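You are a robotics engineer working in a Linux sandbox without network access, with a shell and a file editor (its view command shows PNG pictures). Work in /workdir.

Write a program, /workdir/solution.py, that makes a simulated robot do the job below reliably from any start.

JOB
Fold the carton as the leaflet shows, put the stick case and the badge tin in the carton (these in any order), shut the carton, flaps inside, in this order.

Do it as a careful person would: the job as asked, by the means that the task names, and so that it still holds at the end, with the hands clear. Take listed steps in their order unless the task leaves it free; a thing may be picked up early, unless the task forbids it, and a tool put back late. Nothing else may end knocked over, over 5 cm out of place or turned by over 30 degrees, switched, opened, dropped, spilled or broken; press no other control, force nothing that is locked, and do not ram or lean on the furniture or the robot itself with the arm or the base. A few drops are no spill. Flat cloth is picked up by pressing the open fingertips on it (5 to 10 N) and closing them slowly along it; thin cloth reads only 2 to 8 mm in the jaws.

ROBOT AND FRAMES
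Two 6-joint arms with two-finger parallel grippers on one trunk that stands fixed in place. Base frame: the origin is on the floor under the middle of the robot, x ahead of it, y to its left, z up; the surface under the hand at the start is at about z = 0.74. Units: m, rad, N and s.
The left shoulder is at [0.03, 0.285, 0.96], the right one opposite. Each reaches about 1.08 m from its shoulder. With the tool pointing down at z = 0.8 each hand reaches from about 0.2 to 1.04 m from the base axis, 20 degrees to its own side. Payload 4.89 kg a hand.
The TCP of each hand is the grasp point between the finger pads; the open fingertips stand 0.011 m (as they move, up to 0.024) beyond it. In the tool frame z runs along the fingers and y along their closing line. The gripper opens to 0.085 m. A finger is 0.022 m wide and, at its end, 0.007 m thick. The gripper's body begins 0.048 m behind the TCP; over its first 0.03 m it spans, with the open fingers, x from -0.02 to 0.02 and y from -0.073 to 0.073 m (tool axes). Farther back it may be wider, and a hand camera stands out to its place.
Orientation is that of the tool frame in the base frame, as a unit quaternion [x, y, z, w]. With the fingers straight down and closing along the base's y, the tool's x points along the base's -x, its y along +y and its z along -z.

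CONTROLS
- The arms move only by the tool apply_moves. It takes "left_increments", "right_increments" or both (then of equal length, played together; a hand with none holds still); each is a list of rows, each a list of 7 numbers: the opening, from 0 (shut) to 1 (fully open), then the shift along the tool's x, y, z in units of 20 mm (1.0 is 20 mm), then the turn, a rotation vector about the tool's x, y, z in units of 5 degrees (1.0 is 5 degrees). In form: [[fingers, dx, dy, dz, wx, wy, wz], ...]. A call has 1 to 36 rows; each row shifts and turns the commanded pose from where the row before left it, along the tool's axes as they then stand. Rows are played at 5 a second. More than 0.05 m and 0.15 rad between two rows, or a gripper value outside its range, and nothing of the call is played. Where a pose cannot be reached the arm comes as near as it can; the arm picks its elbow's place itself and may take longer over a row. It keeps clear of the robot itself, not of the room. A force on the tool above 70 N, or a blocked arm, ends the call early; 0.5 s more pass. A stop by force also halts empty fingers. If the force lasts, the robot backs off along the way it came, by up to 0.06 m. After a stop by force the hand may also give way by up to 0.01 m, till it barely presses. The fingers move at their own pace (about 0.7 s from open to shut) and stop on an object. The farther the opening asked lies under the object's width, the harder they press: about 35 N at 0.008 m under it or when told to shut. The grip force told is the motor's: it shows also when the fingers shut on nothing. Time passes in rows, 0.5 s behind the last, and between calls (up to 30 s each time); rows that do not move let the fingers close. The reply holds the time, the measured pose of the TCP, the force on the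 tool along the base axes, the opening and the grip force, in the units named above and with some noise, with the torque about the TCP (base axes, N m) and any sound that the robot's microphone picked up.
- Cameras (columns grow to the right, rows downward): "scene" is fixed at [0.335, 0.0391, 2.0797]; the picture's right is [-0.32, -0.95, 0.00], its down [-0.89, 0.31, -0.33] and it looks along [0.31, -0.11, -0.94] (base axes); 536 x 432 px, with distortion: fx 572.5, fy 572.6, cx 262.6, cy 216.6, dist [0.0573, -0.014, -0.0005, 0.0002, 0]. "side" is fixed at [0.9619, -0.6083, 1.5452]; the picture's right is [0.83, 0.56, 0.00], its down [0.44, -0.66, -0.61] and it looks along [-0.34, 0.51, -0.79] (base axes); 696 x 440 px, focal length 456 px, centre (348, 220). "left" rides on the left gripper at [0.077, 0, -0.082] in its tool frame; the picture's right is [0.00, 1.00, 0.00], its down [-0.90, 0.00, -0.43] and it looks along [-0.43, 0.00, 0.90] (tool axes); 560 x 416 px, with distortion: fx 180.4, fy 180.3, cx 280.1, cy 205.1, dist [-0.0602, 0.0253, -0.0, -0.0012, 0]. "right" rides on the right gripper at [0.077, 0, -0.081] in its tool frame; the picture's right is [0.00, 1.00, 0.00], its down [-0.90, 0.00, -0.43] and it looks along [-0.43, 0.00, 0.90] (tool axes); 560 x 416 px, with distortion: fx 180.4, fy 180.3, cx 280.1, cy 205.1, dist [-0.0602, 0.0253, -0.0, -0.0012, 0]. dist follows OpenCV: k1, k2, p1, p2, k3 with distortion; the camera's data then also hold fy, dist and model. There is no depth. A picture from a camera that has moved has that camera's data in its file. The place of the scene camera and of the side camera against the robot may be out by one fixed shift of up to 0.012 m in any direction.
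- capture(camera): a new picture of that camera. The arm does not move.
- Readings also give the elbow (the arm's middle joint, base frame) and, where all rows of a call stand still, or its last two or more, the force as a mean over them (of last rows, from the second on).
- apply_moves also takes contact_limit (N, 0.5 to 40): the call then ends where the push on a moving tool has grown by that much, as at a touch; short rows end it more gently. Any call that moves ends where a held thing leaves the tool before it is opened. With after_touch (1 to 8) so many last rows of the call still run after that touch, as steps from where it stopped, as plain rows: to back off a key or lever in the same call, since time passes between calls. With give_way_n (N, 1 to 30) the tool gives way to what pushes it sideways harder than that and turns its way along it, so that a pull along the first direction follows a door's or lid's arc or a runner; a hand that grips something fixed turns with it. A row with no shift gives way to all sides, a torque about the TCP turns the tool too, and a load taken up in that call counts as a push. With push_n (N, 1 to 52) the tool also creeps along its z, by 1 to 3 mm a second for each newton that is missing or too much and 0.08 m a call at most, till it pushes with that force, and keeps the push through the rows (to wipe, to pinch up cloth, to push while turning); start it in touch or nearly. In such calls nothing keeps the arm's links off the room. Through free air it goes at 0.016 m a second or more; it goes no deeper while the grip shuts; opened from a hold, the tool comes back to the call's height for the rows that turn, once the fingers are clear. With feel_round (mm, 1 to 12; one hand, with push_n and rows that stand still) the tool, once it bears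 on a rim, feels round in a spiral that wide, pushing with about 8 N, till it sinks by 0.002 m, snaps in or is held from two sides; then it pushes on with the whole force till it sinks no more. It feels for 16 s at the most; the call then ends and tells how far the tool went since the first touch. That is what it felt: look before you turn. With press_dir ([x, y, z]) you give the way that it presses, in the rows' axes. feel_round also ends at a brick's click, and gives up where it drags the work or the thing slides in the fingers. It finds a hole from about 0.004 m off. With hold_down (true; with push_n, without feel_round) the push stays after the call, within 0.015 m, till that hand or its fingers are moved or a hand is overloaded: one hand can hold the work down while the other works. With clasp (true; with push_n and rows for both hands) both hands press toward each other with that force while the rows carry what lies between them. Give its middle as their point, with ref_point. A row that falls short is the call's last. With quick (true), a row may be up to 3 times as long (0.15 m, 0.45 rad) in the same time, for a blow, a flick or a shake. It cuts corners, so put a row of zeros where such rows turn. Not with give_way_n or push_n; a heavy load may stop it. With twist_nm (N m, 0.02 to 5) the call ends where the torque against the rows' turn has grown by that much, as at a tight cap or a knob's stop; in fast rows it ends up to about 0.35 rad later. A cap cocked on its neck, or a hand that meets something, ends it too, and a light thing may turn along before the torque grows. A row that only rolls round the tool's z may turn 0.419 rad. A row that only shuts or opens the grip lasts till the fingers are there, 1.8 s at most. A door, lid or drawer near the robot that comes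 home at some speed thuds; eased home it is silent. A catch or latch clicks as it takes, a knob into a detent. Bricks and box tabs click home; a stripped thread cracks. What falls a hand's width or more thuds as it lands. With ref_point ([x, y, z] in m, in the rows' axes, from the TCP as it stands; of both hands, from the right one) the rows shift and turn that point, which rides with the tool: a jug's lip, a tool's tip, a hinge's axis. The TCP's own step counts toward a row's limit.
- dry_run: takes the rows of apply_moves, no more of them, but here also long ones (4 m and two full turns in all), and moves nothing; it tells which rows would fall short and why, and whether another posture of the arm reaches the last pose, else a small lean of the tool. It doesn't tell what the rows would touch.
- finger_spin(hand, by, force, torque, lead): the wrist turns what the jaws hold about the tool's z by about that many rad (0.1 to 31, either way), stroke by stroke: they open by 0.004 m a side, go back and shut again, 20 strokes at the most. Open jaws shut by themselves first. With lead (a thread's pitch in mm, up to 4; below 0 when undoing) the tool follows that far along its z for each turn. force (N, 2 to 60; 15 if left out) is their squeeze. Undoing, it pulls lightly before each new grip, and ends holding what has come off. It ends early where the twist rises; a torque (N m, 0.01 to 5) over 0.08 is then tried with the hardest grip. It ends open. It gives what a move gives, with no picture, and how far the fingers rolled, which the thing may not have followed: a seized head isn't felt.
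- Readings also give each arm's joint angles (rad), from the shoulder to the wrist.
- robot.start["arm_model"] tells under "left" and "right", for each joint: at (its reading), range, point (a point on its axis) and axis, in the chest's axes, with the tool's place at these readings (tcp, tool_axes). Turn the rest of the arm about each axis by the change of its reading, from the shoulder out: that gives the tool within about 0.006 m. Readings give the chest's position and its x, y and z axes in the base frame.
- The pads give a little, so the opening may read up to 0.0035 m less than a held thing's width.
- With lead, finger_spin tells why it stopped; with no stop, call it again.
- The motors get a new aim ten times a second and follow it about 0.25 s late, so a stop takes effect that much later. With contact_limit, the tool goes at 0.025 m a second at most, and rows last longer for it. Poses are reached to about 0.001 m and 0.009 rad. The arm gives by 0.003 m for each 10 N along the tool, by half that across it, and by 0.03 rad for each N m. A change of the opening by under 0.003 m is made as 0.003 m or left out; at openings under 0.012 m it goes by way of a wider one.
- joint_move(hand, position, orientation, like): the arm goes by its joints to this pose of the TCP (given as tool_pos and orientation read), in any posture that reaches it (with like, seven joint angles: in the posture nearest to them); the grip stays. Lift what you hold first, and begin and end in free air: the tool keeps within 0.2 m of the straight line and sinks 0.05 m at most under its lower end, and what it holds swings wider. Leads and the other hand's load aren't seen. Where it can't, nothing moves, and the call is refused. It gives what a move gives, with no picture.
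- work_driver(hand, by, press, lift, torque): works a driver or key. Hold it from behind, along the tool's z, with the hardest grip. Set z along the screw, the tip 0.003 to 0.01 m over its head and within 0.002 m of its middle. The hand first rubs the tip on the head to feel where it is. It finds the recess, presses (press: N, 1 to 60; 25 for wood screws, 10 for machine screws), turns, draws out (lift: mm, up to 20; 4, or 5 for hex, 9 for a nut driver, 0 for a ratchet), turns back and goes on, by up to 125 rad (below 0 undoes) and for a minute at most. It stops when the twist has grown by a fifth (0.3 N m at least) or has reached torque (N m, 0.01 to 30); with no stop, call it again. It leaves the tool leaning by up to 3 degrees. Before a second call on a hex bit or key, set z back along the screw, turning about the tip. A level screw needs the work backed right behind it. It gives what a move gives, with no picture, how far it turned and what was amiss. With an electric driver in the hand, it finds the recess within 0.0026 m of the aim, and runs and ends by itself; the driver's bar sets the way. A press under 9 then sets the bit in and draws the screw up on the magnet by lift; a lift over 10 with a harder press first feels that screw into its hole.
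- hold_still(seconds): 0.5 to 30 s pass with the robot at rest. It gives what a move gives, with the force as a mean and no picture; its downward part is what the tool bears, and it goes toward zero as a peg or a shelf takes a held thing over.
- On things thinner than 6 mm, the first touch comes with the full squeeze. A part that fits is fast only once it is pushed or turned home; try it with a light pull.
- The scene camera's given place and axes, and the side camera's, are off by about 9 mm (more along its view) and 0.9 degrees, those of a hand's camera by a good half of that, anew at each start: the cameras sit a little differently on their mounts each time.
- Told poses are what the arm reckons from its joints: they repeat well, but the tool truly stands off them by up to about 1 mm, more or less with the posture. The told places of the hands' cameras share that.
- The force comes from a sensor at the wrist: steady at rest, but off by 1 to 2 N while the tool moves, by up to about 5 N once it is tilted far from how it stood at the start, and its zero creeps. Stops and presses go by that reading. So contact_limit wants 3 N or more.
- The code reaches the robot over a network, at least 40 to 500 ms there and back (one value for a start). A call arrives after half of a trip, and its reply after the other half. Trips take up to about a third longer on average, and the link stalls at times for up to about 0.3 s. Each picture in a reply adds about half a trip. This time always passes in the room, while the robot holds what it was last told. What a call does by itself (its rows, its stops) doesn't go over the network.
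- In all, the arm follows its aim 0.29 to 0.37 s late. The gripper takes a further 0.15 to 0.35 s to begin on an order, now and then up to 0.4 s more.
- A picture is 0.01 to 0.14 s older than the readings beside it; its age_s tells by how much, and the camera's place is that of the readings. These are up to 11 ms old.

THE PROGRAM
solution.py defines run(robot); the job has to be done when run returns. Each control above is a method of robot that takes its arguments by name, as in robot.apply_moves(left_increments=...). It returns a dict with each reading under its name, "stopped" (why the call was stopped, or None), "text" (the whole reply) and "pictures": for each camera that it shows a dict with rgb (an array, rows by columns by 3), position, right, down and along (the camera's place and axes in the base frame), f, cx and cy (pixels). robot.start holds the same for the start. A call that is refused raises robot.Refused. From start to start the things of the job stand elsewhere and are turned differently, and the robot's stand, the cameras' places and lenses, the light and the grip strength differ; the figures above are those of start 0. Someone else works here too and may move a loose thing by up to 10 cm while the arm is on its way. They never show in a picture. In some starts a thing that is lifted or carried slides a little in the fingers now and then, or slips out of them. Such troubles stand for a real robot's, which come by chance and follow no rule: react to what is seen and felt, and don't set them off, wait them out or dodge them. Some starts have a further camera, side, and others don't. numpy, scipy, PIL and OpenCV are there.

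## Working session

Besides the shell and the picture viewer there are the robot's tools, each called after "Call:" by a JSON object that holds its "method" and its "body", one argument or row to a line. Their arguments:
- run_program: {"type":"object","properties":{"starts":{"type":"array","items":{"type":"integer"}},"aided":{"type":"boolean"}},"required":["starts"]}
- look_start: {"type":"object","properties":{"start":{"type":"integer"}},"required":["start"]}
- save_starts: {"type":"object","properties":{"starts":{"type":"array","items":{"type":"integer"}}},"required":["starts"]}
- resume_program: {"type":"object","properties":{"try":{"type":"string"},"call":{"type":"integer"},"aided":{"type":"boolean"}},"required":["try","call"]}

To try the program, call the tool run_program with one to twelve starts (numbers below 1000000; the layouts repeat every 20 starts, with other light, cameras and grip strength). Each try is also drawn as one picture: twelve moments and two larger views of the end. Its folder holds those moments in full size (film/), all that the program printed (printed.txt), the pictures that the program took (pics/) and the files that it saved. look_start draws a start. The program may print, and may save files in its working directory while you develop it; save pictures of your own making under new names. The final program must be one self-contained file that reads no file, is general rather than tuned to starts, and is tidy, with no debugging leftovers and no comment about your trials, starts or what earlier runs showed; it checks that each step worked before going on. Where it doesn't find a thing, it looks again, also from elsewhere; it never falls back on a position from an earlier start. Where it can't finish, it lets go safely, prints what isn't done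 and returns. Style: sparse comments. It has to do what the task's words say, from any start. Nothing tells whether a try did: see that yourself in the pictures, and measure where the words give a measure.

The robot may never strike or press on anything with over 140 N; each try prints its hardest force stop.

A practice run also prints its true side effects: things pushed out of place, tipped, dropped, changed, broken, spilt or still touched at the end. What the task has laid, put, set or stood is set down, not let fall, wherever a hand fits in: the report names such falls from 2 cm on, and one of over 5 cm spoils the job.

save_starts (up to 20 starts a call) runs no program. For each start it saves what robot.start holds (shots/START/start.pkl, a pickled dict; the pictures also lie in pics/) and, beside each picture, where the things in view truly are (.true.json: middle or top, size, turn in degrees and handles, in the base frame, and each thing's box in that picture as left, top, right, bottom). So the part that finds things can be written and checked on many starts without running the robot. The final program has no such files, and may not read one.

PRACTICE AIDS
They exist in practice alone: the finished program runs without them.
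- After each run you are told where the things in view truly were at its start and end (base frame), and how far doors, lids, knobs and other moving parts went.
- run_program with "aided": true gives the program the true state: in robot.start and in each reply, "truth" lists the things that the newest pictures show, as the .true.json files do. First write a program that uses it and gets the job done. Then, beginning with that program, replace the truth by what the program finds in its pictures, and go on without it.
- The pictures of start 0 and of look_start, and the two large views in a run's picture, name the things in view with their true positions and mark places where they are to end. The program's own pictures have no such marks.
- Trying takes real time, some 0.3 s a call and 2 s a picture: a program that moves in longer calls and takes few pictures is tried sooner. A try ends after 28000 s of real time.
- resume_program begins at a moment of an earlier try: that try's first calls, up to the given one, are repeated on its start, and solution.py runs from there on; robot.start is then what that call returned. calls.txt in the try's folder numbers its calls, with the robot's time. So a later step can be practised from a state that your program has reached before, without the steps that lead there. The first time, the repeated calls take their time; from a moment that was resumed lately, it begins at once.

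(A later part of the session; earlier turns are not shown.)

```bash
cd /workdir && cat dev/job.py && cat dev/aid.py
```

```text
SIDES = (-1, 1)
TRAY = ["front", "top", "inner"] + [(name, s) for name in ("side", "front ear") for s in SIDES]


def grasp(camera):
    """The hand's turn for carrying; the lean lengthens its reach."""
    return aim(camera, 12 * unit(camera))


class Job(Folder):
    def __init__(self, robot):
        super().__init__(robot)
        self.case, self.tin = Item("stick case", 88, 40, -24), Item("badge tin", 51, 51, 38)
        self.items = [self.case, self.tin]
        self.angles, self.locked, self.load_held = {}, False, None
        self.cameras = {name: Camera() for name in self.rig.hands}
        for name, camera in self.cameras.items():
            View(robot.start["pictures"][name], camera)

    # Looking

    def snap(self, *hands):
        self.rig.hold(0.5)
        names = [hand.name for hand in hands] or self.cameras
        return [View(self.rig.robot.capture(camera=name)["pictures"][name], self.cameras[name]) for name in names]

    def overviews(self):
        """Pictures of the whole table, from one place after another."""
        for x, y, z in ((540, 230, 300), (470, 160, 300), (660, 380, 260), (640, 150, 300)):
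            self.play(*(Path(hand, BASE).above(TABLE + 200).to((x, hand.side * y, TABLE + z), aim((-1, 0)), 85)
                        for hand in self.rig.hands.values()))
            yield self.snap()

    def survey(self):
        for views in self.overviews():
            self.edge = table_edge(views)
            self.frame = search(views, [Frame((680, 0, TABLE), 0, m) for m in (1, -1)], Shape({}), 240, 70)
            self.frame, _, quality = fit(views, self.frame, {})
            judge(self, 'survey q %.2f edge %s' % (quality, self.edge))  #D
            if quality > 0.4 and self.edge:
                break
        else:
            raise Failed("the blank is not to be seen")
        self.choose_hands()
        for item in self.items:
            self.seek(item, views)

    def seek(self, item, views=None):
        area = (self.edge + 240, 0), (240, 620)
        if not (views and item.find(views, *area) or any(item.find(views, *area) for views in self.overviews())):
            raise Failed("the %s is not to be seen" % item.name)
        judge_item(self, item, 'seek')  #D

    def watch(self, hand):
        """The way to where a hand sees its half of the carton."""
        v, z = -140, 130
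        if hand is self.lid_hand:
            v, z = 290 if self.locked else 240, 200 if self.angles.get("back") else 130
        path = Path(hand, Frame((self.edge + 160, *self.frame.origin[1:]), 0, self.frame.mirror))
        return path.above(z - 30).to((-20, v, z), aim((-1, 0)), 85)

    def view(self, *hands):
        hands = hands or (self.front_hand, self.lid_hand)
        self.play(*map(self.watch, hands))
        return self.snap(*hands)

    def locate(self, views):
        """Bring the carton's frame and angles up to date, if it shows in these pictures."""
        loose = [name for name, angle in self.angles.items() if angle and not (self.locked and name in TRAY)]
        best = fit(views, self.frame, self.angles, loose)
        if best[2] < 0.6:
            again = fit(views, search(views, [self.frame], Shape(self.angles), 140, 40), self.angles, loose)
            best = max(best, again, key=lambda result: result[2])
        if best[2] > 0.4:
            self.frame, self.angles, _ = best
        judge(self, 'look q %.2f' % best[2])  #D
        return best[2] > 0.4

    def look(self, expected=None):
        """Find the carton and the items with both hands' cameras, and measure the creases that were just worked."""
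        expected = expected or {}
        for views in itertools.chain([self.view()], self.overviews()):
            for _ in range(2 if expected else 1):
                self.angles.update(expected)
                for name in expected:
                    self.angles[name] = measure(views, self.frame, self.angles, name, np.arange(-21, 136, 3))
                found = self.locate(views)
            if found:
                for item in self.items:
                    item.find(views, item.at, (120, 120), 0.6)
                return
        raise Failed("the carton is not to be seen")

    # Carrying

    def hand_for(self, item):
        return self.lid_hand if (item.at[1] - self.frame.origin[1]) * self.frame.mirror > 100 else self.front_hand

    def holds(self, hand, item):
        return abs(hand.width - item.width) < 5

    def pick(self, item):
        """Look at the item from close above and take it; gives the hand, or None."""
        hand = self.hand_for(item)
        path = Path(hand, BASE)
        camera = np.array([-1.0, 0]) if item.round else -np.sign(cos(item.yaw)) * np.array([cos(item.yaw), sin(item.yaw)])
        for _ in range(4):
            expected = item.at
            path.above(TABLE + 100).to((*item.at[:2], path.point()[2]), grasp(camera), 85)
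            self.play(path.height(TABLE + 90))
            seen = item.find(self.snap(hand), item.at, (140, 140), 0.42)
            judge_item(self, item, 'close')  #D
            if not seen:
                item.mistaken.append(item.at)
                self.seek(item)
                return None
            if not item.round:
                along = np.array([cos(item.yaw), sin(item.yaw)])
                camera = along * np.sign(along @ camera)
            if np.linalg.norm(item.at - expected) < 25:
                break
        self.play(path.to((*item.at[:2], TABLE + 60), grasp(camera), item.width + 26, speed=100))
        if not self.play(path.height(TABLE + 8.5), contact_limit=8):
            self.play(path.grip(0))
            print('    grip w %.1f %.0f N' % (hand.width, self.rig.reply[hand.name + '_gripper_force']))  #D
            if self.holds(hand, item):
                return hand
        self.release(hand, item)
        return None

    def release(self, hand, item):
        self.play(self.path(hand).grip(item.width + 14).above(90, speed=100))

    def carry(self, hand, item, places, R):
        """Carry the item along these places and lower it at the last; False if it is lost or meets something high."""
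        path = self.path(hand).height(places[0][2], speed=60)
        for place in places:
            path.to(place, R, speed=120)
        if self.play(path.wait(0.4), carrying=True) not in (None, "short") or not self.holds(hand, item):
            return False
        self.play(path.height(-2), carrying=True, contact_limit=4)
        return self.holds(hand, item) and path.point()[2] < 16

    def move(self, item, route, camera=(-1, 0)):
        """Take the item along a route in the carton's frame and set it down at its end; gives the hand."""
        for _ in range(6):
            hand = self.pick(item)
            if not hand:
                continue
            path = self.path(hand)
            places = route(*path.point()[:2])
            R = min((grasp(camera), grasp(np.negative(camera))), key=lambda R: R[0, 0] - R[:, 0] @ path.R[:, 0])
            done = self.carry(hand, item, places, R)
            if not done and self.holds(hand, item):
                self.carry(hand, item, [(*self.path(hand).point()[:2], 70), (*path.point()[:2], 70)], path.R)
            item.at, item.yaw = np.array([*hand.at[:2], TABLE + 12]), np.degrees(np.arctan2(hand.axes[1, 0], hand.axes[0, 0]))
            self.release(hand, item)
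            if done:
                return hand
            print('    carry failed', hand.width)  #D
            self.look()
        raise Failed("the %s cannot be carried" % item.name)

    # Making room

    def goal(self):
        """Where the blank is best folded: square to the table's edge, and in reach of both hands."""
        mirror, x = self.frame.mirror, self.edge + 158
        least = max(270 - np.sqrt(max(875 ** 2 - (x + 123) ** 2, 200 ** 2)), -110)
        return Frame((x, max(least, min(self.frame.origin[1] * mirror, -20)) * mirror, TABLE), 0, mirror)

    def in_the_way(self, at, radius):
        goal = self.goal()
        shift = goal.origin - self.frame.origin
        passing = [self.frame.moved(*shift[:2] * k, -self.frame.yaw * k).local(at) for k in np.linspace(0, 1, 6)]
        blank = any(panel.covers(place[:2], radius + 10) for panel in PANELS.values() for place in passing)
        u, v, _ = goal.local(at)
        return blank or (abs(u) < 175 + radius and -220 - radius < v < 345 + radius)

    def clear(self):
        """Put the items aside that lie where the blank or the fingers will go."""
        for item, other in (self.items, self.items[::-1]):
            if self.in_the_way(item.at, item.radius) and not item.staged:
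                side = self.outward(self.hand_for(item)) * self.frame.mirror
                places = [np.array([self.edge + x, side * y, TABLE + 12]) for y in range(380, 540, 30) for x in (170, 260, 90)]
                free = [p for p in places if not self.in_the_way(p, item.radius + 20) and np.linalg.norm(p - other.at) > 140]
                place = (*self.frame.local((free or places[-1:])[0])[:2], 66 if self.angles else 28)
                self.move(item, lambda u, v: [place], -self.frame.axes[0, :2])
                self.look()

    def drag(self, goal):
        """Slide the carton toward `goal` with the fingertips of both hands on it; they slip a little."""
        def handy(hand, v):
            point = self.frame.world((0, v, 0))
            return 40 < point[0] - self.edge < 330 and hand.stretch(point) < 865

        flat = {self.front_hand: [0] if self.angles else range(-160, -39, 10),
                self.lid_hand: range(215 if self.locked else 285, 124, -10)}
        spots = {hand: next((v for v in places if handy(hand, v)), places[-1]) for hand, places in flat.items()}
        self.play(*(self.path(hand).to((0, v, 70), aim((-1, 0)), 36).to((0, v, 8)).to((0, v, -2.5), speed=20) for hand, v in spots.items()))
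        paths = [self.path(hand) for hand in spots]
        start, shift, yaw = self.frame, 1.1 * (goal.origin - self.frame.origin), 1.2 * (goal.yaw - self.frame.yaw)
        n = int(max(np.linalg.norm(shift) / 8, abs(yaw) / 1.8)) + 2
        for k in np.arange(1, n + 1) / n:
            for path in paths:
                path.frame = start.moved(*shift[:2] * k, yaw * k)
                path.to()
        self.play(*(path.wait(0.4).height(60) for path in paths))
        self.frame = goal

    def arrange(self, slack):
        """Clear the room round the carton and slide it to its place, unless it is near enough."""
        for _ in range(7):
            self.clear()
            goal = self.goal()
            u, v, _ = np.abs(goal.local(self.frame.origin))
            if max(u / 6, v / 12, abs(self.frame.yaw) / 2.5) < slack:
                return
            self.drag(goal)
            self.look()
        raise Failed("the blank does not slide")

    def prepare(self):
        self.survey()
        self.look()
        self.arrange(1)
        # Seeing the blank with the wrists turned three ways tells how the cameras sit.
        for _ in range(3):
            views = []
            for toward in (1, 0, -1):
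                R = aim((abs(toward) - 1, toward))
                self.play(*(self.path(hand).to((0, 50 + self.outward(hand) * 160, 110), R, 85) for hand in self.rig.hands.values()))
                views += self.snap()
            self.frame, _, quality = fit(views, self.frame, {}, reaches=(10, 5, 3, 3), calibrate=True)
            judge(self, 'calibrated q %.2f' % quality)  #D
            if quality > 0.7:
                return
            for camera in self.cameras.values():
                camera.error = np.zeros(6)
            self.look()
            self.arrange(1)

    # Folding

    def secure(self, hand, *place, **how):
        """Pin the carton with one hand, and see with the other that it is where it was thought to be."""
        for _ in range(4):
            self.arrange(2.2)
            before = self.frame
            if self.pin(hand, *place, **how) and self.locate(self.view(self.other(hand))):
                if np.linalg.norm(self.frame.origin - before.origin) < 8:
                    return
            self.unpin(hand)
            self.look()
        raise Failed("the carton cannot be held down")

    def attempt(self, work, *arguments):
        try:
            work(*arguments)
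        except Blocked:
            self.let_go()

    def let_go(self):
        for hand in self.rig.hands.values():
            path = Path(hand, BASE).grip(max(hand.gap, hand.width + 14 if hand.width < 70 else 85, 30))
            self.play(path.by((0, 0, 25), speed=50).above(TABLE + 130, speed=80), carrying=True)

    def crease(self, names, expected, least, work):
        """Work at these creases till the pictures show that they keep their angles."""
        for _ in range(4):
            todo = [name for name in names if self.angles.get(name, 0) < least]
            if not todo:
                return
            self.attempt(work, todo)
            self.look({name: expected for name in todo})
            print('   ', {name: round(self.angles[name]) for name in todo})  #D
        if any(self.angles[name] < least for name in names):
            raise Failed("a panel does not stay up: %s" % (todo[0],))

    def fold_sides(self):
        def work(names):
            s = names[0][1]
            self.secure(self.front_hand, -s * 12, -52, 40, camera=-1, brace=s * 3)
            self.fold(self.lid_hand, self.angles.get(names[0], 0), (s * 81.5, 30), (s, 0), 48.3, (-1, 0), 36, (0, 1), 153, 10)
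            self.unpin(self.front_hand)
            self.angles.update({("front ear", s): -10, ("back ear", s): -10})

        for s in SIDES:
            self.crease([("side", s)], 86, 68, work)

    def fold_ears(self):
        def back(names):
            self.secure(self.front_hand, -12, -52, 40, camera=-1)
            for _, s in names:
                self.sweep_ear(self.lid_hand, s, 1)
            self.unpin(self.front_hand)

        def front(names):
            self.secure(self.lid_hand, 0, 30, 28)
            for _, s in names:
                self.sweep_ear(self.front_hand, s, -1)
            self.unpin(self.lid_hand)

        for name, work in (("back ear", back), ("front ear", front)):
            self.crease([(name, s) for s in SIDES], 80, 55, work)

    def fold_front(self):
        def stand(_):
            self.secure(self.lid_hand, 0, 30, 28)
            self.raise_front(self.angles.get("front", 0))
            self.unpin(self.lid_hand)

        def roll():
            self.secure(self.lid_hand, 0, 30, 28)
            self.rig.heard.clear()
            pinched = self.roll_front(self.angles.get("top", 0) + self.angles.get("inner", 0) > 40)
            self.unpin(self.lid_hand)
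            if pinched:
                self.press_tabs()
            else:
                self.let_go()

        self.crease(["front"], 50, 30, stand)
        for _ in range(4):
            self.attempt(roll)
            self.locked = "click" in self.rig.heard
            if self.locked:
                self.angles.update({name: 90 for name in TRAY})
            self.look({"front": 90} if self.locked else {"front": 52, "top": 55, "inner": 50})
            print('   ', {name: round(self.angles[name]) for name in TRAY[:3]})  #D
            if self.angles["front"] > 78:
                self.locked = True
                self.angles.update({name: 90 for name in TRAY})
                return
            self.locked = False
        raise Failed("the tabs do not go into their slots")

    def fold_lid(self):
        def flap(_):
            self.secure(self.front_hand, 0, 142, 25)
            self.fold(self.lid_hand, self.angles.get("flap", 0), (0, 267.6), (0, 1), 39.5, (0, 1), 50, (1, 0), 103, 2)
            self.unpin(self.front_hand)

        def wing(names):
            s = names[0][1]
            self.secure(self.front_hand, -s * 25, 142, 25)
            self.fold(self.lid_hand, self.angles.get(names[0], 0), (s * 77, 212), (s, 0), 39.4, (-1, 0), 36, (0, 1), 165, 6)
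            self.unpin(self.front_hand)

        # The flap is only half creased: its spring against the front wall keeps the lid shut.
        self.crease(["flap"], 54, 35, flap)
        for s in SIDES:
            self.crease([("wing", s)], 93, 70, wing)

    def fold_back(self):
        def work(_):
            self.secure(self.front_hand, 25, 0, 22, force=35)
            self.raise_back()
            self.unpin(self.front_hand)

        # What lies beyond the lid is fetched while the lid is flat, so that it need not be carried high.
        for item in self.items:
            if self.hand_for(item) is self.lid_hand:
                near = -15 if not any(other.staged for other in self.items) else 85
                self.move(item, lambda u, v: [(152, max(v, near), 28), (152, near, 28)])
                item.staged = True
                self.look()
        self.crease(["back"], 40, 22, work)

    # Filling and shutting

    def berthed(self, item):
        u, v, _ = self.frame.local(item.at)
        return abs(u - item.berth) < 11 and abs(v) < 16 and (item.round or abs(cos(item.yaw - self.frame.yaw)) < 0.25)

    def load(self, item):
        def route(u, v):
            near = min(190 / np.hypot(u, v), 1)
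            return [(u * near, v * near, 28 if near < 1 else 66), (u * near, v * near, 66), (item.berth, 0, 66)]

        for _ in range(4):
            hand = self.move(item, route, (-1, 0) if item.round else (0, -1))
            self.play(self.path(hand).grip(85))
            views = self.snap(hand)
            self.look()
            seen = item.find(views, item.at, (100, 100), 0.42)
            judge_item(self, item, 'loaded')  #D
            if seen and self.berthed(item):
                return
        raise Failed("the %s does not lie in the carton" % item.name)

    def shut(self):
        F, L = self.front_hand, self.lid_hand
        self.hold_tray()
        self.push_back()
        self.span(30, gap=45, z=28)
        self.span(28, z=28)
        self.play(self.path(F).by((0, 0, 10), speed=20).by((0, -35, 0), speed=40))
        peek(self, 'free', ('scene',), False)  #D
        self.nudge(-110, 90)
        self.span(20, z=28)
        for v, z in ((-86, 85), (-74, 76), (-67, 68), (-63, 60)):
            self.nudge(v, z)
        peek(self, 'nudged', ('scene',), False)  #D
        self.span(14, z=28)
        self.span(10, z=28)
        self.nudge(-110, 70)
        for lid in (5, 0, -4):
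            self.span(lid, z=28)
        self.play(self.path(L).by((0, 5, 0), speed=10).by((0, 0, 10), speed=10).height(200))
        self.angles.update({"flap": 88, **{(name, s): 90 for name in ("wing", "back ear") for s in SIDES}})
        self.look({"back": 90, "lid": 92})
        print('   ', {name: round(self.angles[name]) for name in ('back', 'lid', 'flap')})  #D


def run(robot):
    robot = Spy(robot)  #D
    job = Job(robot)
    steps = [("finding the blank and making room for it", job.prepare),
             ("folding the sides up", job.fold_sides),
             ("folding the ears in", job.fold_ears),
             ("rolling the front wall over the ears", job.fold_front),
             ("creasing the lid's flap and wings", job.fold_lid),
             ("folding the back wall up", job.fold_back),
             ("putting the stick case in", lambda: job.load(job.case)),
             ("putting the badge tin in", lambda: job.load(job.tin)),
             ("shutting the carton", job.shut)]
    try:
        while steps:
            print('==', steps[0][0])  #D
            steps[0][1]()
            steps.pop(0)
    except (Failed, Blocked, robot.Refused) as trouble:
        print("Stopped: %s. Not done: %s." % (trouble, "; ".join(name for name, _ in steps)))
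        job.let_go()


np.set_printoptions(precision=1, suppress=True, linewidth=200)
PIV = {'carton left side': (-81.5, 0), 'carton right side': (81.5, 0), 'carton front wall': (0, -76.5), 'carton back wall': (0, 76.5)}
LIDPIV = {'carton lid': (0, 124.6), 'carton lid flap': (0, 267.6), 'carton left lid wing': (-77, 196.3), 'carton right lid wing': (77, 196.3)}
SHORT = {'left side': 'sl', 'right side': 'sr', 'left front ear': 'efl', 'right front ear': 'efr', 'left back ear': 'ebl', 'right back ear': 'ebr', 'front wall': 'fw', 'wall top': 'top', 'inner wall': 'in', 'back wall': 'bw', 'lid': 'lid', 'lid flap': 'flap', 'left lid wing': 'wl', 'right lid wing': 'wr'}
def truth(job, cams=('scene',)):
    T = {}
    for c in cams:
        for t in job.rig.robot.capture(camera=c).get('truth') or []: T[t['name']] = t
    return T
def true_frame(T):
    a = [(0, 0)]; b = [T['carton']['centre'][:2]]
    flat = all(abs(T.get(n, {}).get('now', 0)) < 2 for n in ('carton back wall', 'carton lid')) and all(T[n]['centre'][2] < 0.745 for n in ('carton lid',) if n in T)
    for n, q in {**PIV, **(LIDPIV if flat else {})}.items():
        if n in T: a.append(q); b.append(T[n]['pivot'][:2])
    a = np.array(a, float); b = np.array(b) * 1000; y0 = T['carton']['yaw']
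    def f(x): return np.r_[(a @ turn(UP, x[2])[:2, :2].T + x[:2] - b).ravel(), (x[2] - y0)]
    x = least_squares(f, [*b[0], y0]).x
    if abs(y0) > 90: return Frame((x[0], x[1], 740), (x[2] % 360) - 180, -1)
    return Frame((x[0], x[1], 740), x[2], 1)
def peek(job, tag='', cams=('scene', 'side'), set=True):
    T = truth(job, cams)
    last = job.__dict__.setdefault('last', {})
    new = {n: T[n]['now'] for n in ['carton ' + k for k in SHORT] if n in T and abs(T[n]['now'] - last.get(n, 0)) > 1.2}
    last.update(new)
    ang = ' '.join('%s=%.0f' % (SHORT[n[7:]], a) for n, a in new.items())
    if 'carton' in T:
        f = true_frame(T); job.true = f
        if set: job.frame = f
        print('[%s] t=%.0f' % (tag, job.rig.reply['clock']), ang, '| at', f.origin[:2], round(f.yaw, 1), 'tilt', T['carton']['tilt'])
    else: print('[%s] no carton' % tag, ang)
    return T
FEEL=False
def feel(job, hand, tag=''):
    if not FEEL: return
    o = [h for h in job.rig.hands.values() if h is not hand][0]
    print('   ', tag, hand.name[0], 'F', hand.force @ job.frame.axes, 'err', (hand.at - hand.p) @ job.frame.axes, 'w %.1f' % hand.width, 'other %.0f' % o.force[2])
def capsules(gap):
    t = tip_reach(gap); h = gap / 2; f = gap / 85
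    knee = (57 + 11 * f, -62 - 26 * f); C = []
    for s in (-1, 1):
        for x in (-6, 6):
            C += [((x, s * (h + 5), t - 5), (x, s * (h + 5), t - 40), 6), ((x, s * (h + 24), t - 52), (x, s * knee[0], knee[1]), 8), ((x, s * knee[0], knee[1]), (x, s * 30, -85), 8), ((x, s * (h + 6), t - 46), (x, s * (h + 24), t - 52), 8)]
        for x in (-13, 13): C += [((x, s * (h + 6), t - 46), (x, s * 13, -72), 7)]
    C += [((0, -15, -72), (0, 15, -72), 26), ((0, 0, -110), (0, 0, -270), 41), ((-44, 0, -95), (-44, 0, -110), 23), ((85, 0, -98), (85, 0, -98), 22), ((35, 0, -122), (75, 0, -103), 10)]
    return C
def cloud(gap):
    P = []
    for a, b, r in capsules(gap):
        a, b = np.array(a, float), np.array(b, float); n = int(np.linalg.norm(b - a) / max(r * 0.7, 5)) + 2
        P += [(*(a + (b - a) * k), r) for k in np.linspace(0, 1, n)]
    return np.array(P)
import functools
cloud = functools.lru_cache(None)(cloud)
def body(p, R, gap):
    c = cloud(round(gap / 5) * 5); return c[:, :3] @ R.T + p, c[:, 3]
def clearance(a, b):
    (A, ra), (B, rb) = body(*a), body(*b)
    return (np.linalg.norm(A[:, None] - B[None], axis=2) - ra[:, None] - rb[None]).min()
_play = Rig.send
def checked(self, paths, carrying, o):
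    n = max(len(p.rows) for p in paths); rows = {h: [(h.p, h.R, h.gap)] for h in self.hands.values()}
    for p in paths:
        if p.rows: rows[p.hand] = p.rows
    a, b = rows.values()
    d = [clearance(a[min(k, len(a) - 1)], b[min(k, len(b) - 1)]) for k in range(0, n)]
    if min(d) < 6:
        print('    CLEAR %.0f at row %d/%d' % (min(d), np.argmin(d), n))
        if min(d) < -4: raise Failed('hands would collide')
    return _play(self, paths, carrying, o)
Rig.send = checked
_read = Rig.read
def heard(self, reply):
    _read(self, reply)
    extra = {k: v for k, v in reply.items() if not re.match('left|right|chest|stop|text|clock|pictures|arm_model|truth', k)}
    if extra: print('    HEARD', extra)
Rig.read = heard
import pickle
def delta(f, t): return np.r_[t.local(f.origin)[:2], (f.yaw - t.yaw) * t.mirror]
def seen(job):
    return job.rig.robot.seen
QUIET=False
def judge(job, tag):
    if QUIET: return
    T = seen(job)
    if 'carton' not in T: print('[%s] t=%.0f' % (tag, job.rig.reply['clock'])); return
    t = true_frame(T); last = job.__dict__.setdefault('last', {})
    new = {n: T[n]['now'] for n in ['carton ' + k for k in SHORT] if n in T and abs(T[n]['now'] - last.get(n, 0)) > 1.5}
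    last.update(new)
    line = ('[%s] t=%.0f #%d err' % (tag, job.rig.reply['clock'], job.rig.robot.count), delta(job.frame, t), 'at', t.origin[:2].round(), round(t.yaw, 1))
    print(*line, ' '.join('%s=%.0f' % (SHORT[n[7:]], a) for n, a in new.items()), 'MIRROR' * int(t.mirror != job.frame.mirror))
    if getattr(job, 'cheat', False): job.frame = t
def judge_item(job, item, tag):
    t = seen(job).get(item.name)
    if t and item.at is not None: print('[%s %s] score %.2f err' % (item.name, tag, item.score), item.at - np.array(t['centre']) * 1000, '%.0f' % ((item.yaw - t['yaw'] + 90) % 180 - 90) * (not item.round))
    else: print('[%s %s] score %.2f' % (item.name, tag, item.score), item.at, t and t['centre'])
class Spy:
    """Keeps the truth of the latest pictures and saves each picture with it."""
    def __init__(self, robot):
        self.robot, self.seen, self.count, self.log, self.stale = robot, {}, 0, [], False
    def __getattr__(self, name):
        if name in ('apply_moves', 'hold_still'): self.stale = True
        return getattr(self.robot, name)
    def capture(self, camera):
        r = self.robot.capture(camera=camera)
        if self.stale: self.seen, self.stale = {}, False
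        self.seen.update({t['name']: t for t in r.get('truth') or []})
        self.count += 1
        self.log.append(dict(camera=camera, picture={k: v for k, v in r['pictures'][camera].items() if k != 'rgb'}, truth=self.seen))
        pickle.dump(self.log, open('log.pkl', 'wb'))
        return r
def resumed(robot, **angles):
    robot.start.setdefault('pictures', {})
    spy = Spy(robot)
    robot.start['pictures'] = {c: robot.capture(camera=c)['pictures'][c] for c in ('left', 'right')}
    if 'left_tool_pos' not in robot.start: robot.start.update({k: v for k, v in robot.hold_still(seconds=0.5).items() if k != 'pictures'})
    j = Job(spy); T = peek(j, 'resumed', ('scene', 'left', 'right')); j.choose_hands(); j.cheat = True; j.edge = j.frame.origin[0] - 165
    for h in j.rig.hands.values():
        if h.force[2] > 8: h.p = h.p - h.force / (2.8, 2.8, 2.3)
    for it in j.items:
        if it.name in T: it.at, it.yaw = np.array(T[it.name]['centre']) * 1000, T[it.name]['yaw']
    for n, key in {'front wall': 'front', 'wall top': 'top', 'inner wall': 'inner', 'back wall': 'back', 'lid': 'lid', 'lid flap': 'flap'}.items():
        j.angles[key] = round(T.get('carton ' + n, {}).get('now', 0))
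    for s, w in ((-1, 'left'), (1, 'right')):
        for n, key in {'side': 'side', 'front ear': 'front ear', 'back ear': 'back ear', 'lid wing': 'wing'}.items():
            j.angles[key, s * j.frame.mirror] = round(T.get('carton %s %s' % (w, n), {}).get('now', 0))
    return j
def feel_and_peek():
    global feel, FEEL
    FEEL = True; plain = feel
    def feel(job, hand, tag=''):
        plain(job, hand, tag); peek(job, '', ('scene', 'side', hand.name) if job.__dict__.get('has_side', True) else ('scene', hand.name), False)
```

```bash
cd /workdir && cat dev/vision.py
```

```text
TABLE = 740.0
CARD = 3.0


class Panel:
    """A panel of the blank: its outline and hinge as they lie flat (mm, carton frame)."""

    def __init__(self, parent, hinge, out, outline):
        self.parent, self.outline = parent, np.array(outline, float)
        self.hinge, self.out = np.array([*hinge, CARD / 2]), np.array([*out, 0.0])
        self.winding = np.sign(cv2.contourArea(self.outline.astype(np.float32), True))
        pieces = [(a, b, int(np.linalg.norm(b - a) / 3)) for a, b in self.edges()]
        self.rim = np.array([a + (b - a) * (k + 0.5) / n for a, b, n in pieces for k in range(n)])
        self.onward = np.array([unit(b - a) for a, b, n in pieces for _ in range(n)])

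    def covers(self, point, margin=0.0):
        return cv2.pointPolygonTest(self.outline.astype(np.float32), tuple(point), True) > -margin

    def edges(self):
        return zip(self.outline, np.roll(self.outline, -1, 0))


def cut_blank():
    def across(parent, hinge, half):
        return Panel(parent, (0, hinge), (0, np.sign(hinge)), half + [(-u, v) for u, v in half[::-1]])

    panels = {
        "base": across(None, 0, [(81.5, -76.5), (81.5, 76.5)]),
        "front": across("base", -76.5, [(81.5, -76.5), (81.5, -124.6)]),
        "top": across("front", -124.6, [(78.7, -124.6), (78.7, -131.4)]),
        "inner": across("top", -131.4, [(78.7, -131.4), (75.7, -177.9), (60, -177.9), (58, -180.7), (29, -180.7), (27, -177.9)]),
        "back": across("base", 76.5, [(81.5, 76.5), (81.5, 124.6)]),
        "lid": across("back", 124.6, [(77, 124.6), (77, 267.6)]),
        "flap": across("lid", 267.6, [(72.5, 267.6), (59.8, 307.1)]),
    }
    for s in (-1, 1):
        for name, parent, hinge, out, outline in (
            ("side", "base", (81.5, 0), (1, 0), [(81.5, -73.2), (129.8, -73.2), (129.8, 73.1), (81.5, 73.1)]),
            ("front ear", ("side", s), (105, -73.2), (0, -1), [(83.5, -73.2), (83.5, -132.8), (119, -132.8), (128, -113.5), (128, -73.2)]),
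            ("back ear", ("side", s), (105, 73.1), (0, 1), [(83.5, 73.1), (83.5, 129.8), (118.5, 129.8), (128, 111), (128, 73.1)]),
            ("wing", "lid", (77, 196), (1, 0), [(77, 131.6), (88, 134.5), (104.5, 153.3), (116.4, 176), (116.4, 245.4), (77, 261.3)]),
        ):
            panels[name, s] = Panel(parent, np.multiply(hinge, (s, 1)), np.multiply(out, (s, 1)), np.multiply(outline, (s, 1)))
    for name, panel in panels.items():
        joined = [other for key, other in panels.items() if key == panel.parent or other.parent == name]
        panel.cuts = [(a, b) for a, b in panel.edges() if not any(other.covers((a + b) / 2, 0.2) for other in joined)]
    return panels


PANELS = cut_blank()


class Shape:
    """The carton with its creases at given angles; it tells where places of the flat blank are then."""

    def __init__(self, angles):
        self.poses = {None: (np.eye(3), np.zeros(3))}
        for name, panel in PANELS.items():
            R, t = self.poses[panel.parent]
            Q = turn(np.cross(panel.out, UP), angles[name]) if angles.get(name) else np.eye(3)
            self.poses[name] = R @ Q, t + R @ (panel.hinge - Q @ panel.hinge)

    def place(self, name, flat, z):
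        R, t = self.poses[name]
        return np.column_stack([flat, np.broadcast_to(z, len(flat))]) @ R.T + t

    def face(self, name, eye):
        """The height, in the flat blank, of the face that is turned to `eye`."""
        R, t = self.poses[name]
        return CARD * ((eye - t) @ R[:, 2] > CARD / 2)

    def rims(self, eye=None, step=0):
        return np.vstack([self.place(name, panel.rim + step * panel.onward, CARD / 2 if eye is None else self.face(name, eye))
                          for name, panel in PANELS.items()])

    def lies_flat(self, name):
        return self.poses[name][0][2, 2] > 0.9999


def sample(image, pixels):
    flat = pixels.reshape(1, -1, 2).astype(np.float32)
    parts = [cv2.remap(image, flat[:, k:k + 30000], None, cv2.INTER_LINEAR)[0] for k in range(0, flat.shape[1], 30000)]
    return np.concatenate(parts).reshape(pixels.shape[:-1] + image.shape[2:])


def hues(rgb):
    logs = np.log(rgb + 4)
    return logs[..., 1] - logs[..., 0], logs[..., 2] - logs[..., 1]


class Camera:
    """What is learnt about a hand's camera: how it sits on its mount, and the table's colour in it."""

    def __init__(self):
        self.error, self.table = np.zeros(6), None


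class View:
    """An undistorted picture whose colours are judged against the table's."""

    def __init__(self, picture, camera):
        self.camera = camera
        self.focal, self.centre = np.array([picture["f"], picture.get("fy", picture["f"])]), np.array([picture["cx"], picture["cy"]])
        self.position = np.array(picture["position"], float) * 1000
        self.axes = np.array([picture["right"], picture["down"], picture["along"]], float)
        K = np.vstack([np.column_stack([np.diag(self.focal), self.centre]), UP])
        rgb = cv2.undistort(np.asarray(picture["rgb"], np.float32), K, np.array(picture.get("dist", [0.0] * 5)))
        self.rgb = rgb = cv2.GaussianBlur(rgb, (0, 0), 0.6)
        green, blue = hues(rgb)
        if camera.table is None:
            bright = rgb.sum(2) > 0.4 * np.percentile(rgb.sum(2), 85)
            camera.table = np.median(rgb[bright & (green < np.percentile(green[bright], 20) + 0.1)], 0)
        self.green, self.blue = green - hues(camera.table)[0], blue - hues(camera.table)[1]
        self.light = rgb.sum(2) / camera.table.sum()
        self.tint = rgb[..., 1] / camera.table[1] - rgb[..., 0] / camera.table[0]
        self.teal = ((self.green > 0.55) & (self.light > 0.12)).astype(np.float32)
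        self.table = ((self.green < 0.2) & (self.light > 0.15)).astype(np.float32)

    def ahead(self, points, error=None):
        error = self.camera.error if error is None else error
        return ((points - self.position) @ self.axes.T - error[:3]) @ Rotation.from_rotvec(np.radians(error[3:])).as_matrix()

    def pixels(self, ahead):
        return ahead[..., :2] / np.maximum(ahead[..., 2:], 1e-3) * self.focal + self.centre

    def project(self, points, error=None):
        return self.pixels(self.ahead(points, error))

    def fill(self, image, ahead, value):
        near = 10.0
        if ahead[:, 2].min() < near:
            kept = []
            for a, b in zip(ahead, np.roll(ahead, -1, 0)):
                if a[2] >= near:
                    kept.append(a)
                if (a[2] >= near) != (b[2] >= near):
                    kept.append(a + (b - a) * (near - a[2]) / (b[2] - a[2]))
            ahead = np.array(kept)
        if len(ahead):
            cv2.fillPoly(image, [np.round(self.pixels(ahead) * 16).astype(np.int32)], value, shift=4)

    def draw(self, frame, shape):
        """Where the carton's teal faces would show; its cut edges are brown."""
        image = np.zeros(self.teal.shape, np.float32)
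        eye = frame.local(self.position)
        origin, *ends = self.ahead(frame.world(np.vstack([np.zeros(3), np.eye(3)])))
        axes = np.array(ends) - origin

        def distance(name):
            return np.inf if shape.lies_flat(name) else np.linalg.norm(shape.place(name, PANELS[name].outline, 0).mean(0) - eye)

        for name in sorted(PANELS, key=distance, reverse=True):
            self.fill(image, origin + shape.place(name, PANELS[name].outline, shape.face(name, eye)) @ axes, 1)
            if not shape.lies_flat(name):
                R, t = shape.poses[name]
                from_panel = ((eye - t) @ R)[:2]
                for a, b in PANELS[name].cuts:
                    normal = np.array([b[1] - a[1], a[0] - b[0]]) * PANELS[name].winding
                    if normal @ (from_panel - a) > 0:
                        self.fill(image, origin + shape.place(name, [a, b, b, a], [0, 0, CARD, CARD]) @ axes, 0)
        return image

    def outline(self, frame, shape, reach):
        """The places on the carton's rims that stand against the table, and where the picture has them."""
        eye = frame.local(self.position)
        places = shape.rims(eye)
        at = self.project(frame.world(places))
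        along = self.project(frame.world(shape.rims(eye, 1))) - at
        along /= np.linalg.norm(along, axis=1, keepdims=True) + 1e-9
        normal = along[:, ::-1] * (1, -1)
        drawn = self.draw(frame, shape)
        normal *= np.sign(sample(drawn, at - 2 * normal) - sample(drawn, at + 2 * normal))[:, None]
        sides = sample(drawn, at[:, None] + np.array([-4, -2, 2, 4, 6])[:, None] * normal[:, None]) > 0.5
        inside = np.all((at > 8) & (at < np.array(drawn.shape[::-1]) - 8), 1)
        seen = sample(self.teal + self.table, at - 3 * normal) + sample(self.teal + self.table, at + 3 * normal) > 1.8
        seen &= inside & np.all(sides == (1, 1, 0, 0, 0), 1)
        steps = np.arange(-reach - 3, reach + 3.1, 0.5)
        line = at[:, None] + steps[:, None] * normal[:, None]
        tint = sum(sample(self.tint, line + k * along[:, None]) for k in (-1, 0, 1)) / 3
        drop = tint[:, 4:-8] - tint[:, 8:-4]
        sound = (sample(self.teal, line)[:, :-12] > 0.9) & (sample(self.table, line)[:, 12:] > 0.9)
        best = np.argmax(drop * sound * np.exp(-(steps[6:-6] / reach) ** 2), 1).clip(1, drop.shape[1] - 2)
        rows = np.arange(len(at))
        before, peak, after = (drop[rows, best + k] for k in (-1, 0, 1))
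        offset = steps[6:-6][best] + 0.25 * np.clip((after - before) / (2 * peak - before - after + 1e-9), -1, 1)
        found = seen & sound[rows, best] & (peak > 0.02)
        return Edges(found, places[found], normal[found], (at + offset[:, None] * normal)[found], seen.sum())


Edges = namedtuple("Edges", "found places normal pixels expected")


def fit(views, frame, angles, loose=(), reaches=(10, 5, 3), calibrate=False):
    """Move the frame and turn the loose creases till the rims lie on the pictures' edges.

    Gives the frame, the angles and the share of the rims that match.
    """
    cameras = list({id(view.camera): view.camera for view in views}.values()) * calibrate
    given, turned, n = angles, np.zeros(len(loose)), 3 + len(loose)
    for reach in reaches:
        shape = Shape(angles)
        edges = [view.outline(frame, shape, reach) for view in views]
        count = sum(len(edge.places) for edge in edges)
        if count < 25:
            return frame, given, 0.0
        rims = shape.rims()
        swings = np.array([Shape({**angles, name: angles[name] + 1}).rims() - rims for name in loose]).reshape(-1, *rims.shape)

        def misses(x):
            moved, swung = frame.moved(*x[:3]), np.tensordot(x[3:n] - turned, swings, 1)
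            errors = dict(zip(cameras, x[n:].reshape(-1, 6)))
            parts = [np.sum((view.project(moved.world(e.places + swung[e.found]), errors.get(view.camera)) - e.pixels) * e.normal, 1)
                     for view, e in zip(views, edges)]
            return np.concatenate(parts + [e * (0.1, 0.1, 0.1, 0.5, 0.5, 0.5) for e in errors.values()] + [x[:3] * 0.02, x[3:n] * 0.15])

        def loss(squares):
            """Far misses of the edges count little; the priors at the end count in full."""
            soft = (np.arange(len(squares)) < count) / (reach / 5) ** 2
            slope = 1 / (1 + soft * squares)
            return np.array([np.where(soft, -np.log(slope) * (reach / 5) ** 2, squares), slope, -soft * slope ** 2])

        result = least_squares(misses, np.concatenate([np.zeros(3), turned] + [c.error for c in cameras]), loss=loss, ftol=1e-4)
        frame, turned = frame.moved(*result.x[:3]), result.x[3:n]
        angles = {**given, **{name: given[name] + by for name, by in zip(loose, turned)}}
        for camera, error in zip(cameras, result.x[n:].reshape(-1, 6)):
            camera.error = error
    return frame, angles, np.sum(np.abs(result.fun[:count]) < 1.5) / sum(edge.expected for edge in edges)


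def search(views, frames, shape, span, turns):
    """The frame, among these and those round them, in which the carton covers the most teal and the least table."""
    grid = np.mgrid[-156:157:13, -208:335:13].reshape(2, -1).T.astype(float)
    card = np.vstack([shape.place(name, grid[[panel.covers(p) for p in grid]].reshape(-1, 2), CARD) for name, panel in PANELS.items()])
    ground = np.column_stack([grid, np.zeros(len(grid))])
    gap = np.linalg.norm(ground[:, None, :2] - card[None, :, :2], axis=2).min(1)
    ring = ground[(gap > 10) & (gap < 30)]
    places, weights = np.vstack([card, ring]), np.r_[np.ones(len(card)), -np.ones(len(ring))]
    images = [view.teal - view.table for view in views]

    def best(frame, span, step, turns):
        shifts = np.mgrid[-span:span + 1:step, -span:span + 1:step, 0:1].reshape(3, -1).T
        results = []
        for yaw in turns:
            points = frame.moved(0, 0, yaw).world(places) + shifts[:, None]
            score = sum(sample(image, view.project(points)) for view, image in zip(views, images)) @ weights
            results.append((score.max(), frame.moved(*shifts[score.argmax(), :2], yaw)))
        return max(results, key=lambda result: result[0])

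    rough = [best(frame, span, 20, range(-turns, turns + 1, 10))[1] for frame in frames]
    return max((best(frame, 20, 4, range(-8, 9, 2)) for frame in rough), key=lambda result: result[0])[1]


def measure(views, frame, angles, name, candidates):
    """The angle of one crease that fits the pictures best; the given one, unless they tell otherwise."""
    costs = 0.5 * np.abs(candidates - angles[name])
    for view in views:
        against = (0.7 - np.clip(view.green / 0.9, 0, 1)) * (view.light > 0.12)
        costs += [np.sum(view.draw(frame, Shape({**angles, name: a})) * against) for a in candidates]
    return candidates[np.argmin(costs)]


def table_edge(views):
    """How far ahead of the robot the table begins."""
    x, y = np.arange(250.0, 800, 2), np.arange(-400.0, 401, 10)
    ground = np.stack([*np.meshgrid(x, y), np.full((len(y), len(x)), TABLE)], -1)
    starts = []
    for view in views:
        pixels = view.project(ground)
        top = sample((view.table + view.teal) * (view.light > 0.35), pixels) > 0.5
        shown = sample(np.ones_like(view.light), pixels) > 0.99
        run = cv2.erode(top.astype(np.uint8), np.ones((1, 15), np.uint8), anchor=(0, 0))
        starts += [x[k] for row, k in enumerate(run.argmax(1)) if run[row, k] and k > 3 and shown[row, k - 3]]
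    return np.median(starts) if len(starts) > 10 else None


class Item:
    def __init__(self, name, length, width, berth):
        self.name, self.length, self.width, self.berth = name, length, width, berth
        self.round = length == width
        self.radius = width / 2 if self.round else np.hypot(length, width) / 2
        self.at, self.yaw, self.mistaken, self.staged = None, 0.0, [], False

    def colour(self, view):
        """How much each pixel looks like the pink tin or the orange case."""
        card = cv2.morphologyEx(view.teal.astype(np.uint8), cv2.MORPH_CLOSE, np.ones((5, 5), np.uint8))
        cv2.drawContours(card, cv2.findContours(card, cv2.RETR_EXTERNAL, cv2.CHAIN_APPROX_SIMPLE)[0], -1, 1, -1)
        on_card = card * (view.green < 0.55) * (view.light > 0.08)
        if self.round:
            return np.clip(view.blue / 0.2 - 0.5, 0, 1) * np.maximum((view.green < 0.45) * (view.light > 0.5), on_card)
        around = cv2.medianBlur(np.clip(view.light * 80, 0, 255).astype(np.uint8), 61) / 80
        glare = np.clip(view.light / (around + 0.05) - 1, 0, 0.3) * (view.blue < 0.05)
        return np.maximum(np.clip(-view.blue / 0.25 + glare / 0.2 - 0.4, 0, 1) * (view.green < 0.3) * (view.light > 0.2), on_card)

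    def match(self, view, centre, span, step, yaws):
        """The best score, place and turn of the item's outline within `span` of `centre`."""
        size = step * np.ceil((self.radius + 16) / step)
        a, b = np.mgrid[-size:size + 0.1:step, -size:size + 0.1:step]
        x, y = np.mgrid[-span[0] - size:span[0] + size + 0.1:step, -span[1] - size:span[1] + size + 0.1:step]
        places = centre + np.stack([x, y, 0 * x], -1)
        pixels = view.project(places)
        colour = sample(self.colour(view).astype(np.float32), pixels)
        for place in self.mistaken:
            colour[np.linalg.norm(places - place, axis=2) < self.radius] = 0
        bare = sample(view.table + view.teal, pixels) * (1 - colour)
        results = []
        for yaw in [0] if self.round else yaws:
            along, across = np.abs(a * cos(yaw) + b * sin(yaw)), np.abs(b * cos(yaw) - a * sin(yaw))
            outside = np.hypot(a, b) - self.radius if self.round else np.maximum(along - self.length / 2, across - self.width / 2)
            body = np.clip(0.5 - outside / 6, 0, 1)
            ring = np.clip(0.5 + outside / 6, 0, 1) * (outside < 14)
            score = sum(cv2.matchTemplate(image, (mask / mask.sum()).astype(np.float32), cv2.TM_CCORR) for image, mask in ((colour, body), (bare, ring))) - 1
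            k = np.unravel_index(score.argmax(), score.shape)
            results.append((score[k], places[k] + (size, size, 0), yaw))
        return max(results, key=lambda result: result[0])

    def find(self, views, centre, span, least=0.5):
        """Look for the item round `centre`; its place changes only if it is seen."""
        results = []
        for view in views:
            _, at, yaw = self.match(view, np.array([*centre[:2], TABLE + 12]), span, 4, range(0, 180, 10))
            results.append(self.match(view, at, (8, 8), 1, yaw + np.arange(-8, 8.1, 1)))
        self.score, at, yaw = max(results, key=lambda result: result[0])
        if self.score > least:
            self.at, self.yaw = at, yaw
        return self.score > least
```

```bash
cd /workdir && cat dev/y6.py && ls runs | tail -20 && ls runs/052* && cat runs/052*/printed.txt | cut -c1-220 && cat dev/fake2.py dev/off.py
```

```text
def run(robot):
    j=self=resumed(robot); j.has_side=False; feel_and_peek(); F,L=j.front_hand,j.lid_hand
    j.locked=True
    j.frame=j.frame.moved(0,2*j.frame.mirror)
    _p=j.play
    def play(*a,**k):
        r=_p(*a,**k); T=truth(j); t=true_frame(T) if 'carton' in T else None
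        print(sys._getframe(1).f_code.co_name, 'F',F.force@j.frame.axes,'L',L.force@j.frame.axes, t and j.frame.local(t.origin)[:2], 'tilt',T.get('carton',{}).get('tilt'),[T.get('carton '+n,{}).get('now') for n in('back wall','lid','lid flap')]); return r
    j.play=play
    global feel
    feel=lambda *a:None
    j.hold_tray(); j.push_back(); j.span(30,gap=45,z=28); j.span(28,z=28)
    j.play(j.path(F).by((0,0,4),speed=20))
    j.play(j.path(F).by((0,0,6),speed=20))
    j.play(j.path(F).by((0,-35,0),speed=40))
038_start3
039_start3
040_start3
041_start18
041_start3
042_start3
043_start18
044_start18
045_start18
046_start18
047_start18
048_start0
048_start17
048_start4
049_start0
050_start0
051_start0
051_start18
051_start4
052_start0
calls.txt
film
film.png
log.pkl
pics
printed.txt
solution.py
[resumed] t=692 sl=89 sr=89 efl=90 efr=90 ebl=84 fw=90 top=81 in=98 lid=-1 flap=52 wl=90 wr=94 | at [662.7 -83.1] -1.3 tilt 0
hold_tray F [ 0.2  0.1 -1.1] L [ 0.  -0.1  0.3] [ 0.2 -2.1] tilt 0 [35.6, -1.3, 51.8]
hold_tray F [-3.2 -0.7 11.4] L [-0.3 -0.3  0.2] [ 0.2 -2.1] tilt 0 [35.6, -1.3, 51.8]
push_back F [-1.8  0.3 11.1] L [1.  3.5 1.9] [ 0.4 -2.2] tilt 0 [51.6, 0.8, 51.8]
push_back F [-1.9 -0.5 11.2] L [1.2 4.5 1.5] [ 0.2 -2.1] tilt 0 [66.7, 1.0, None]
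push_back F [-1.6 -0.8 11. ] L [-0.1  4.7  1.7] [ 0.2 -2.1] tilt 0 [76.7, 1.4, None]
push_back F [-1.7 -0.4 10.9] L [1.4 4.4 1.9] [ 0.2 -2.1] tilt 0 [86.0, 1.7, None]
push_back F [-1.2 -1.  10.4] L [0.7 8.5 4. ] [ 0.5 -2.1] tilt 0 [90.6, 11.8, None]
push_back F [-1.3 -1.3 10.8] L [2.6 9.  6. ] [ 0.5 -2.3] tilt 0 [90.6, 34.0, None]
span F [-1.1 -1.3 10.3] L [0.2 7.1 6.1] [ 0.4 -2.2] tilt 0 [90.6, 46.8, 51.8]
span F [-1.1 -1.5 10.6] L [-0.1  4.1  1.9] [ 0.4 -2.5] tilt 0 [90.5, 59.3, 51.7]
run F [ 0.2 -3.2  3.1] L [-0.7  4.4  2.5] [ 0.4 -2.5] tilt 0 [90.5, 59.2, 51.8]
run F [ 0.2 -1.7 -1.9] L [-0.2  4.9  3.9] [ 0.4 -3.2] tilt 0 [90.5, 58.0, 51.4]
run F [-0.7  0.5 -1.8] L [0.2 3.3 1.9] [  0.6 -11.5] tilt 0 [90.5, 56.8, 51.3]
import sys; sys.path.insert(0,'/workdir/dev'); from fake import *
sp=importlib.util.spec_from_file_location('sol','/workdir/solution.py'); m=importlib.util.module_from_spec(sp); sp.loader.exec_module(m)
m.feel=m.peek=m.judge=m.judge_item=lambda *a,**k:None
m.Spy=lambda r:r
_p=print; m.print=lambda *a,**k: _p(*a) if re.search('CLEAR|Stopped|SHORT',str(a[0])) else (m.__dict__.update(STEP=a[-1]) if a[0]=='==' else None)
import re,fake
fake.print=lambda *a: _p(*a,getattr(m,'STEP','')[:22])
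def survey(j):
    T={}
    for c in('scene','left','right'): T.update({t['name']:t for t in j.rig.robot.capture(c)['truth']})
    j.frame=m.true_frame(T); j.choose_hands()
    vs=[m.View(j.rig.robot.start['pictures'][c],j.cameras[c]) for c in j.cameras]; j.edge=min(m.table_edge([v]) or 999 for v in vs)+float(__import__('os').environ.get('DX',0)); print('edge',j.edge)
    for it in j.items: it.at=np.array(T[it.name]['centre'])*1000; it.yaw=T[it.name]['yaw']
    next(j.overviews())
m.Job.survey=survey; m.Job.snap=lambda j,*h:[]
m.fit=lambda v,f,a,*b,**k:(f,a,1); m.Item.find=lambda *a,**k:True; m.measure=lambda v,f,a,n,c:a[n]
_am=Fake.apply_moves
def am(s,**k):
    r=_am(s,**k); r['heard']=None
    for h in('left','right'):
        w=round(r[h+'_grip_width']*1000)
        if w==0 and getattr(m,'CARRY',0): r[h+'_grip_width']=m.CARRY/1000
    return r
Fake.apply_moves=am
_pt=m.Job.press_tabs
def pt(j): _pt(j); j.rig.heard.add('click')
m.Job.press_tabs=pt
_mv=m.Job.move
def mv(j,item,*a):
    m.CARRY=item.width; r=_mv(j,item,*a); m.CARRY=0; return r
m.Job.move=mv
for n in sys.argv[1:]:
    print('#####',n,end=' '); f=Fake(int(n)); m.run(f); print('calls',f.calls,'t',round(f.r['clock']))
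import sys,pickle,glob,json,time; sys.path.insert(0,'/workdir/dev')
import vis
exec(open('/workdir/dev/motion.py').read()+open('/workdir/dev/vision.py').read())
src=open('/workdir/dev/aid.py').read(); exec(src[:src.index('def peek')])
def shot_truth(n):
    T={}
    for f in glob.glob(f'/workdir/shots/{n}/pics/*.true.json'):
        J=json.load(open(f)); T.update({t['name']:t for t in (J if isinstance(J,list) else J['things'])})
    return T
def delta(f,t): return np.r_[t.local(f.origin)[:2], (f.yaw-t.yaw)*t.mirror, f.mirror*t.mirror]
np.set_printoptions(precision=2,suppress=True,linewidth=200)
def run_views(run):
    d=glob.glob(f'/workdir/runs/{run}')[0]; log=pickle.load(open(d+'/log.pkl','rb'))
    files=sorted(glob.glob(d+'/pics/*.png')); 
    n=int(d.split('start')[-1]); cams={c:Camera() for c in('left','right')}
    start=[f for f in files if f.split('/')[-1].startswith('000')]; files=[f for f in files if f not in start]
    for c in cams:
        s=[f for f in start if c in f.split('/')[-1]]
        View(vis.load(s[0]) if s else pickle.load(open(f'/workdir/shots/{n}/start.pkl','rb'))['pictures'][c],cams[c])
    assert len(files)==len(log),(len(files),len(log))
    V=[]
    for f,l in zip(files,log):
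        if l['camera'] in cams:
            v=View(dict(l['picture'],rgb=cv2.imread(f)[:,:,::-1]),cams[l['camera']]); v.truth=l['truth']; v.name=l['camera']; v.file=f; V.append(v)
        else: V.append(None)
    return V,cams
def rect(v,f,ur=(-150,150),vr=(-200,330),res=0.5,z=3):
    U,W=np.meshgrid(np.arange(*ur,res),np.arange(vr[1],vr[0],-res))
    return sample(v.rgb,v.project(f.world(np.stack([U,W,U*0+z],-1)))).clip(0,255).astype(np.uint8)[:,:,::-1].copy()
def true_angles(T,mirror,A=None):
    A=dict(A or {})
    for n, key in {'front wall': 'front', 'wall top': 'top', 'inner wall': 'inner', 'back wall': 'back', 'lid': 'lid', 'lid flap': 'flap'}.items():
        if 'carton '+n in T: A[key]=T['carton '+n]['now']
    for s, w in ((-1, 'left'), (1, 'right')):
        for n, key in {'side': 'side', 'front ear': 'front ear', 'back ear': 'back ear', 'lid wing': 'wing'}.items():
            if 'carton %s %s'%(w,n) in T: A[key, s*mirror]=T['carton %s %s'%(w,n)]['now']
    return A
def groups(V):
    G=[]
    for i,v in enumerate(V):
        if v is None: continue
        if G and G[-1][-1][1].truth is v.truth: G[-1].append((i,v))
        else: G.append([(i,v)])
    return G
def nm(k): return k if isinstance(k,str) else k[0].replace(' ','')[:6]+'-+'[k[1]>0]
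```

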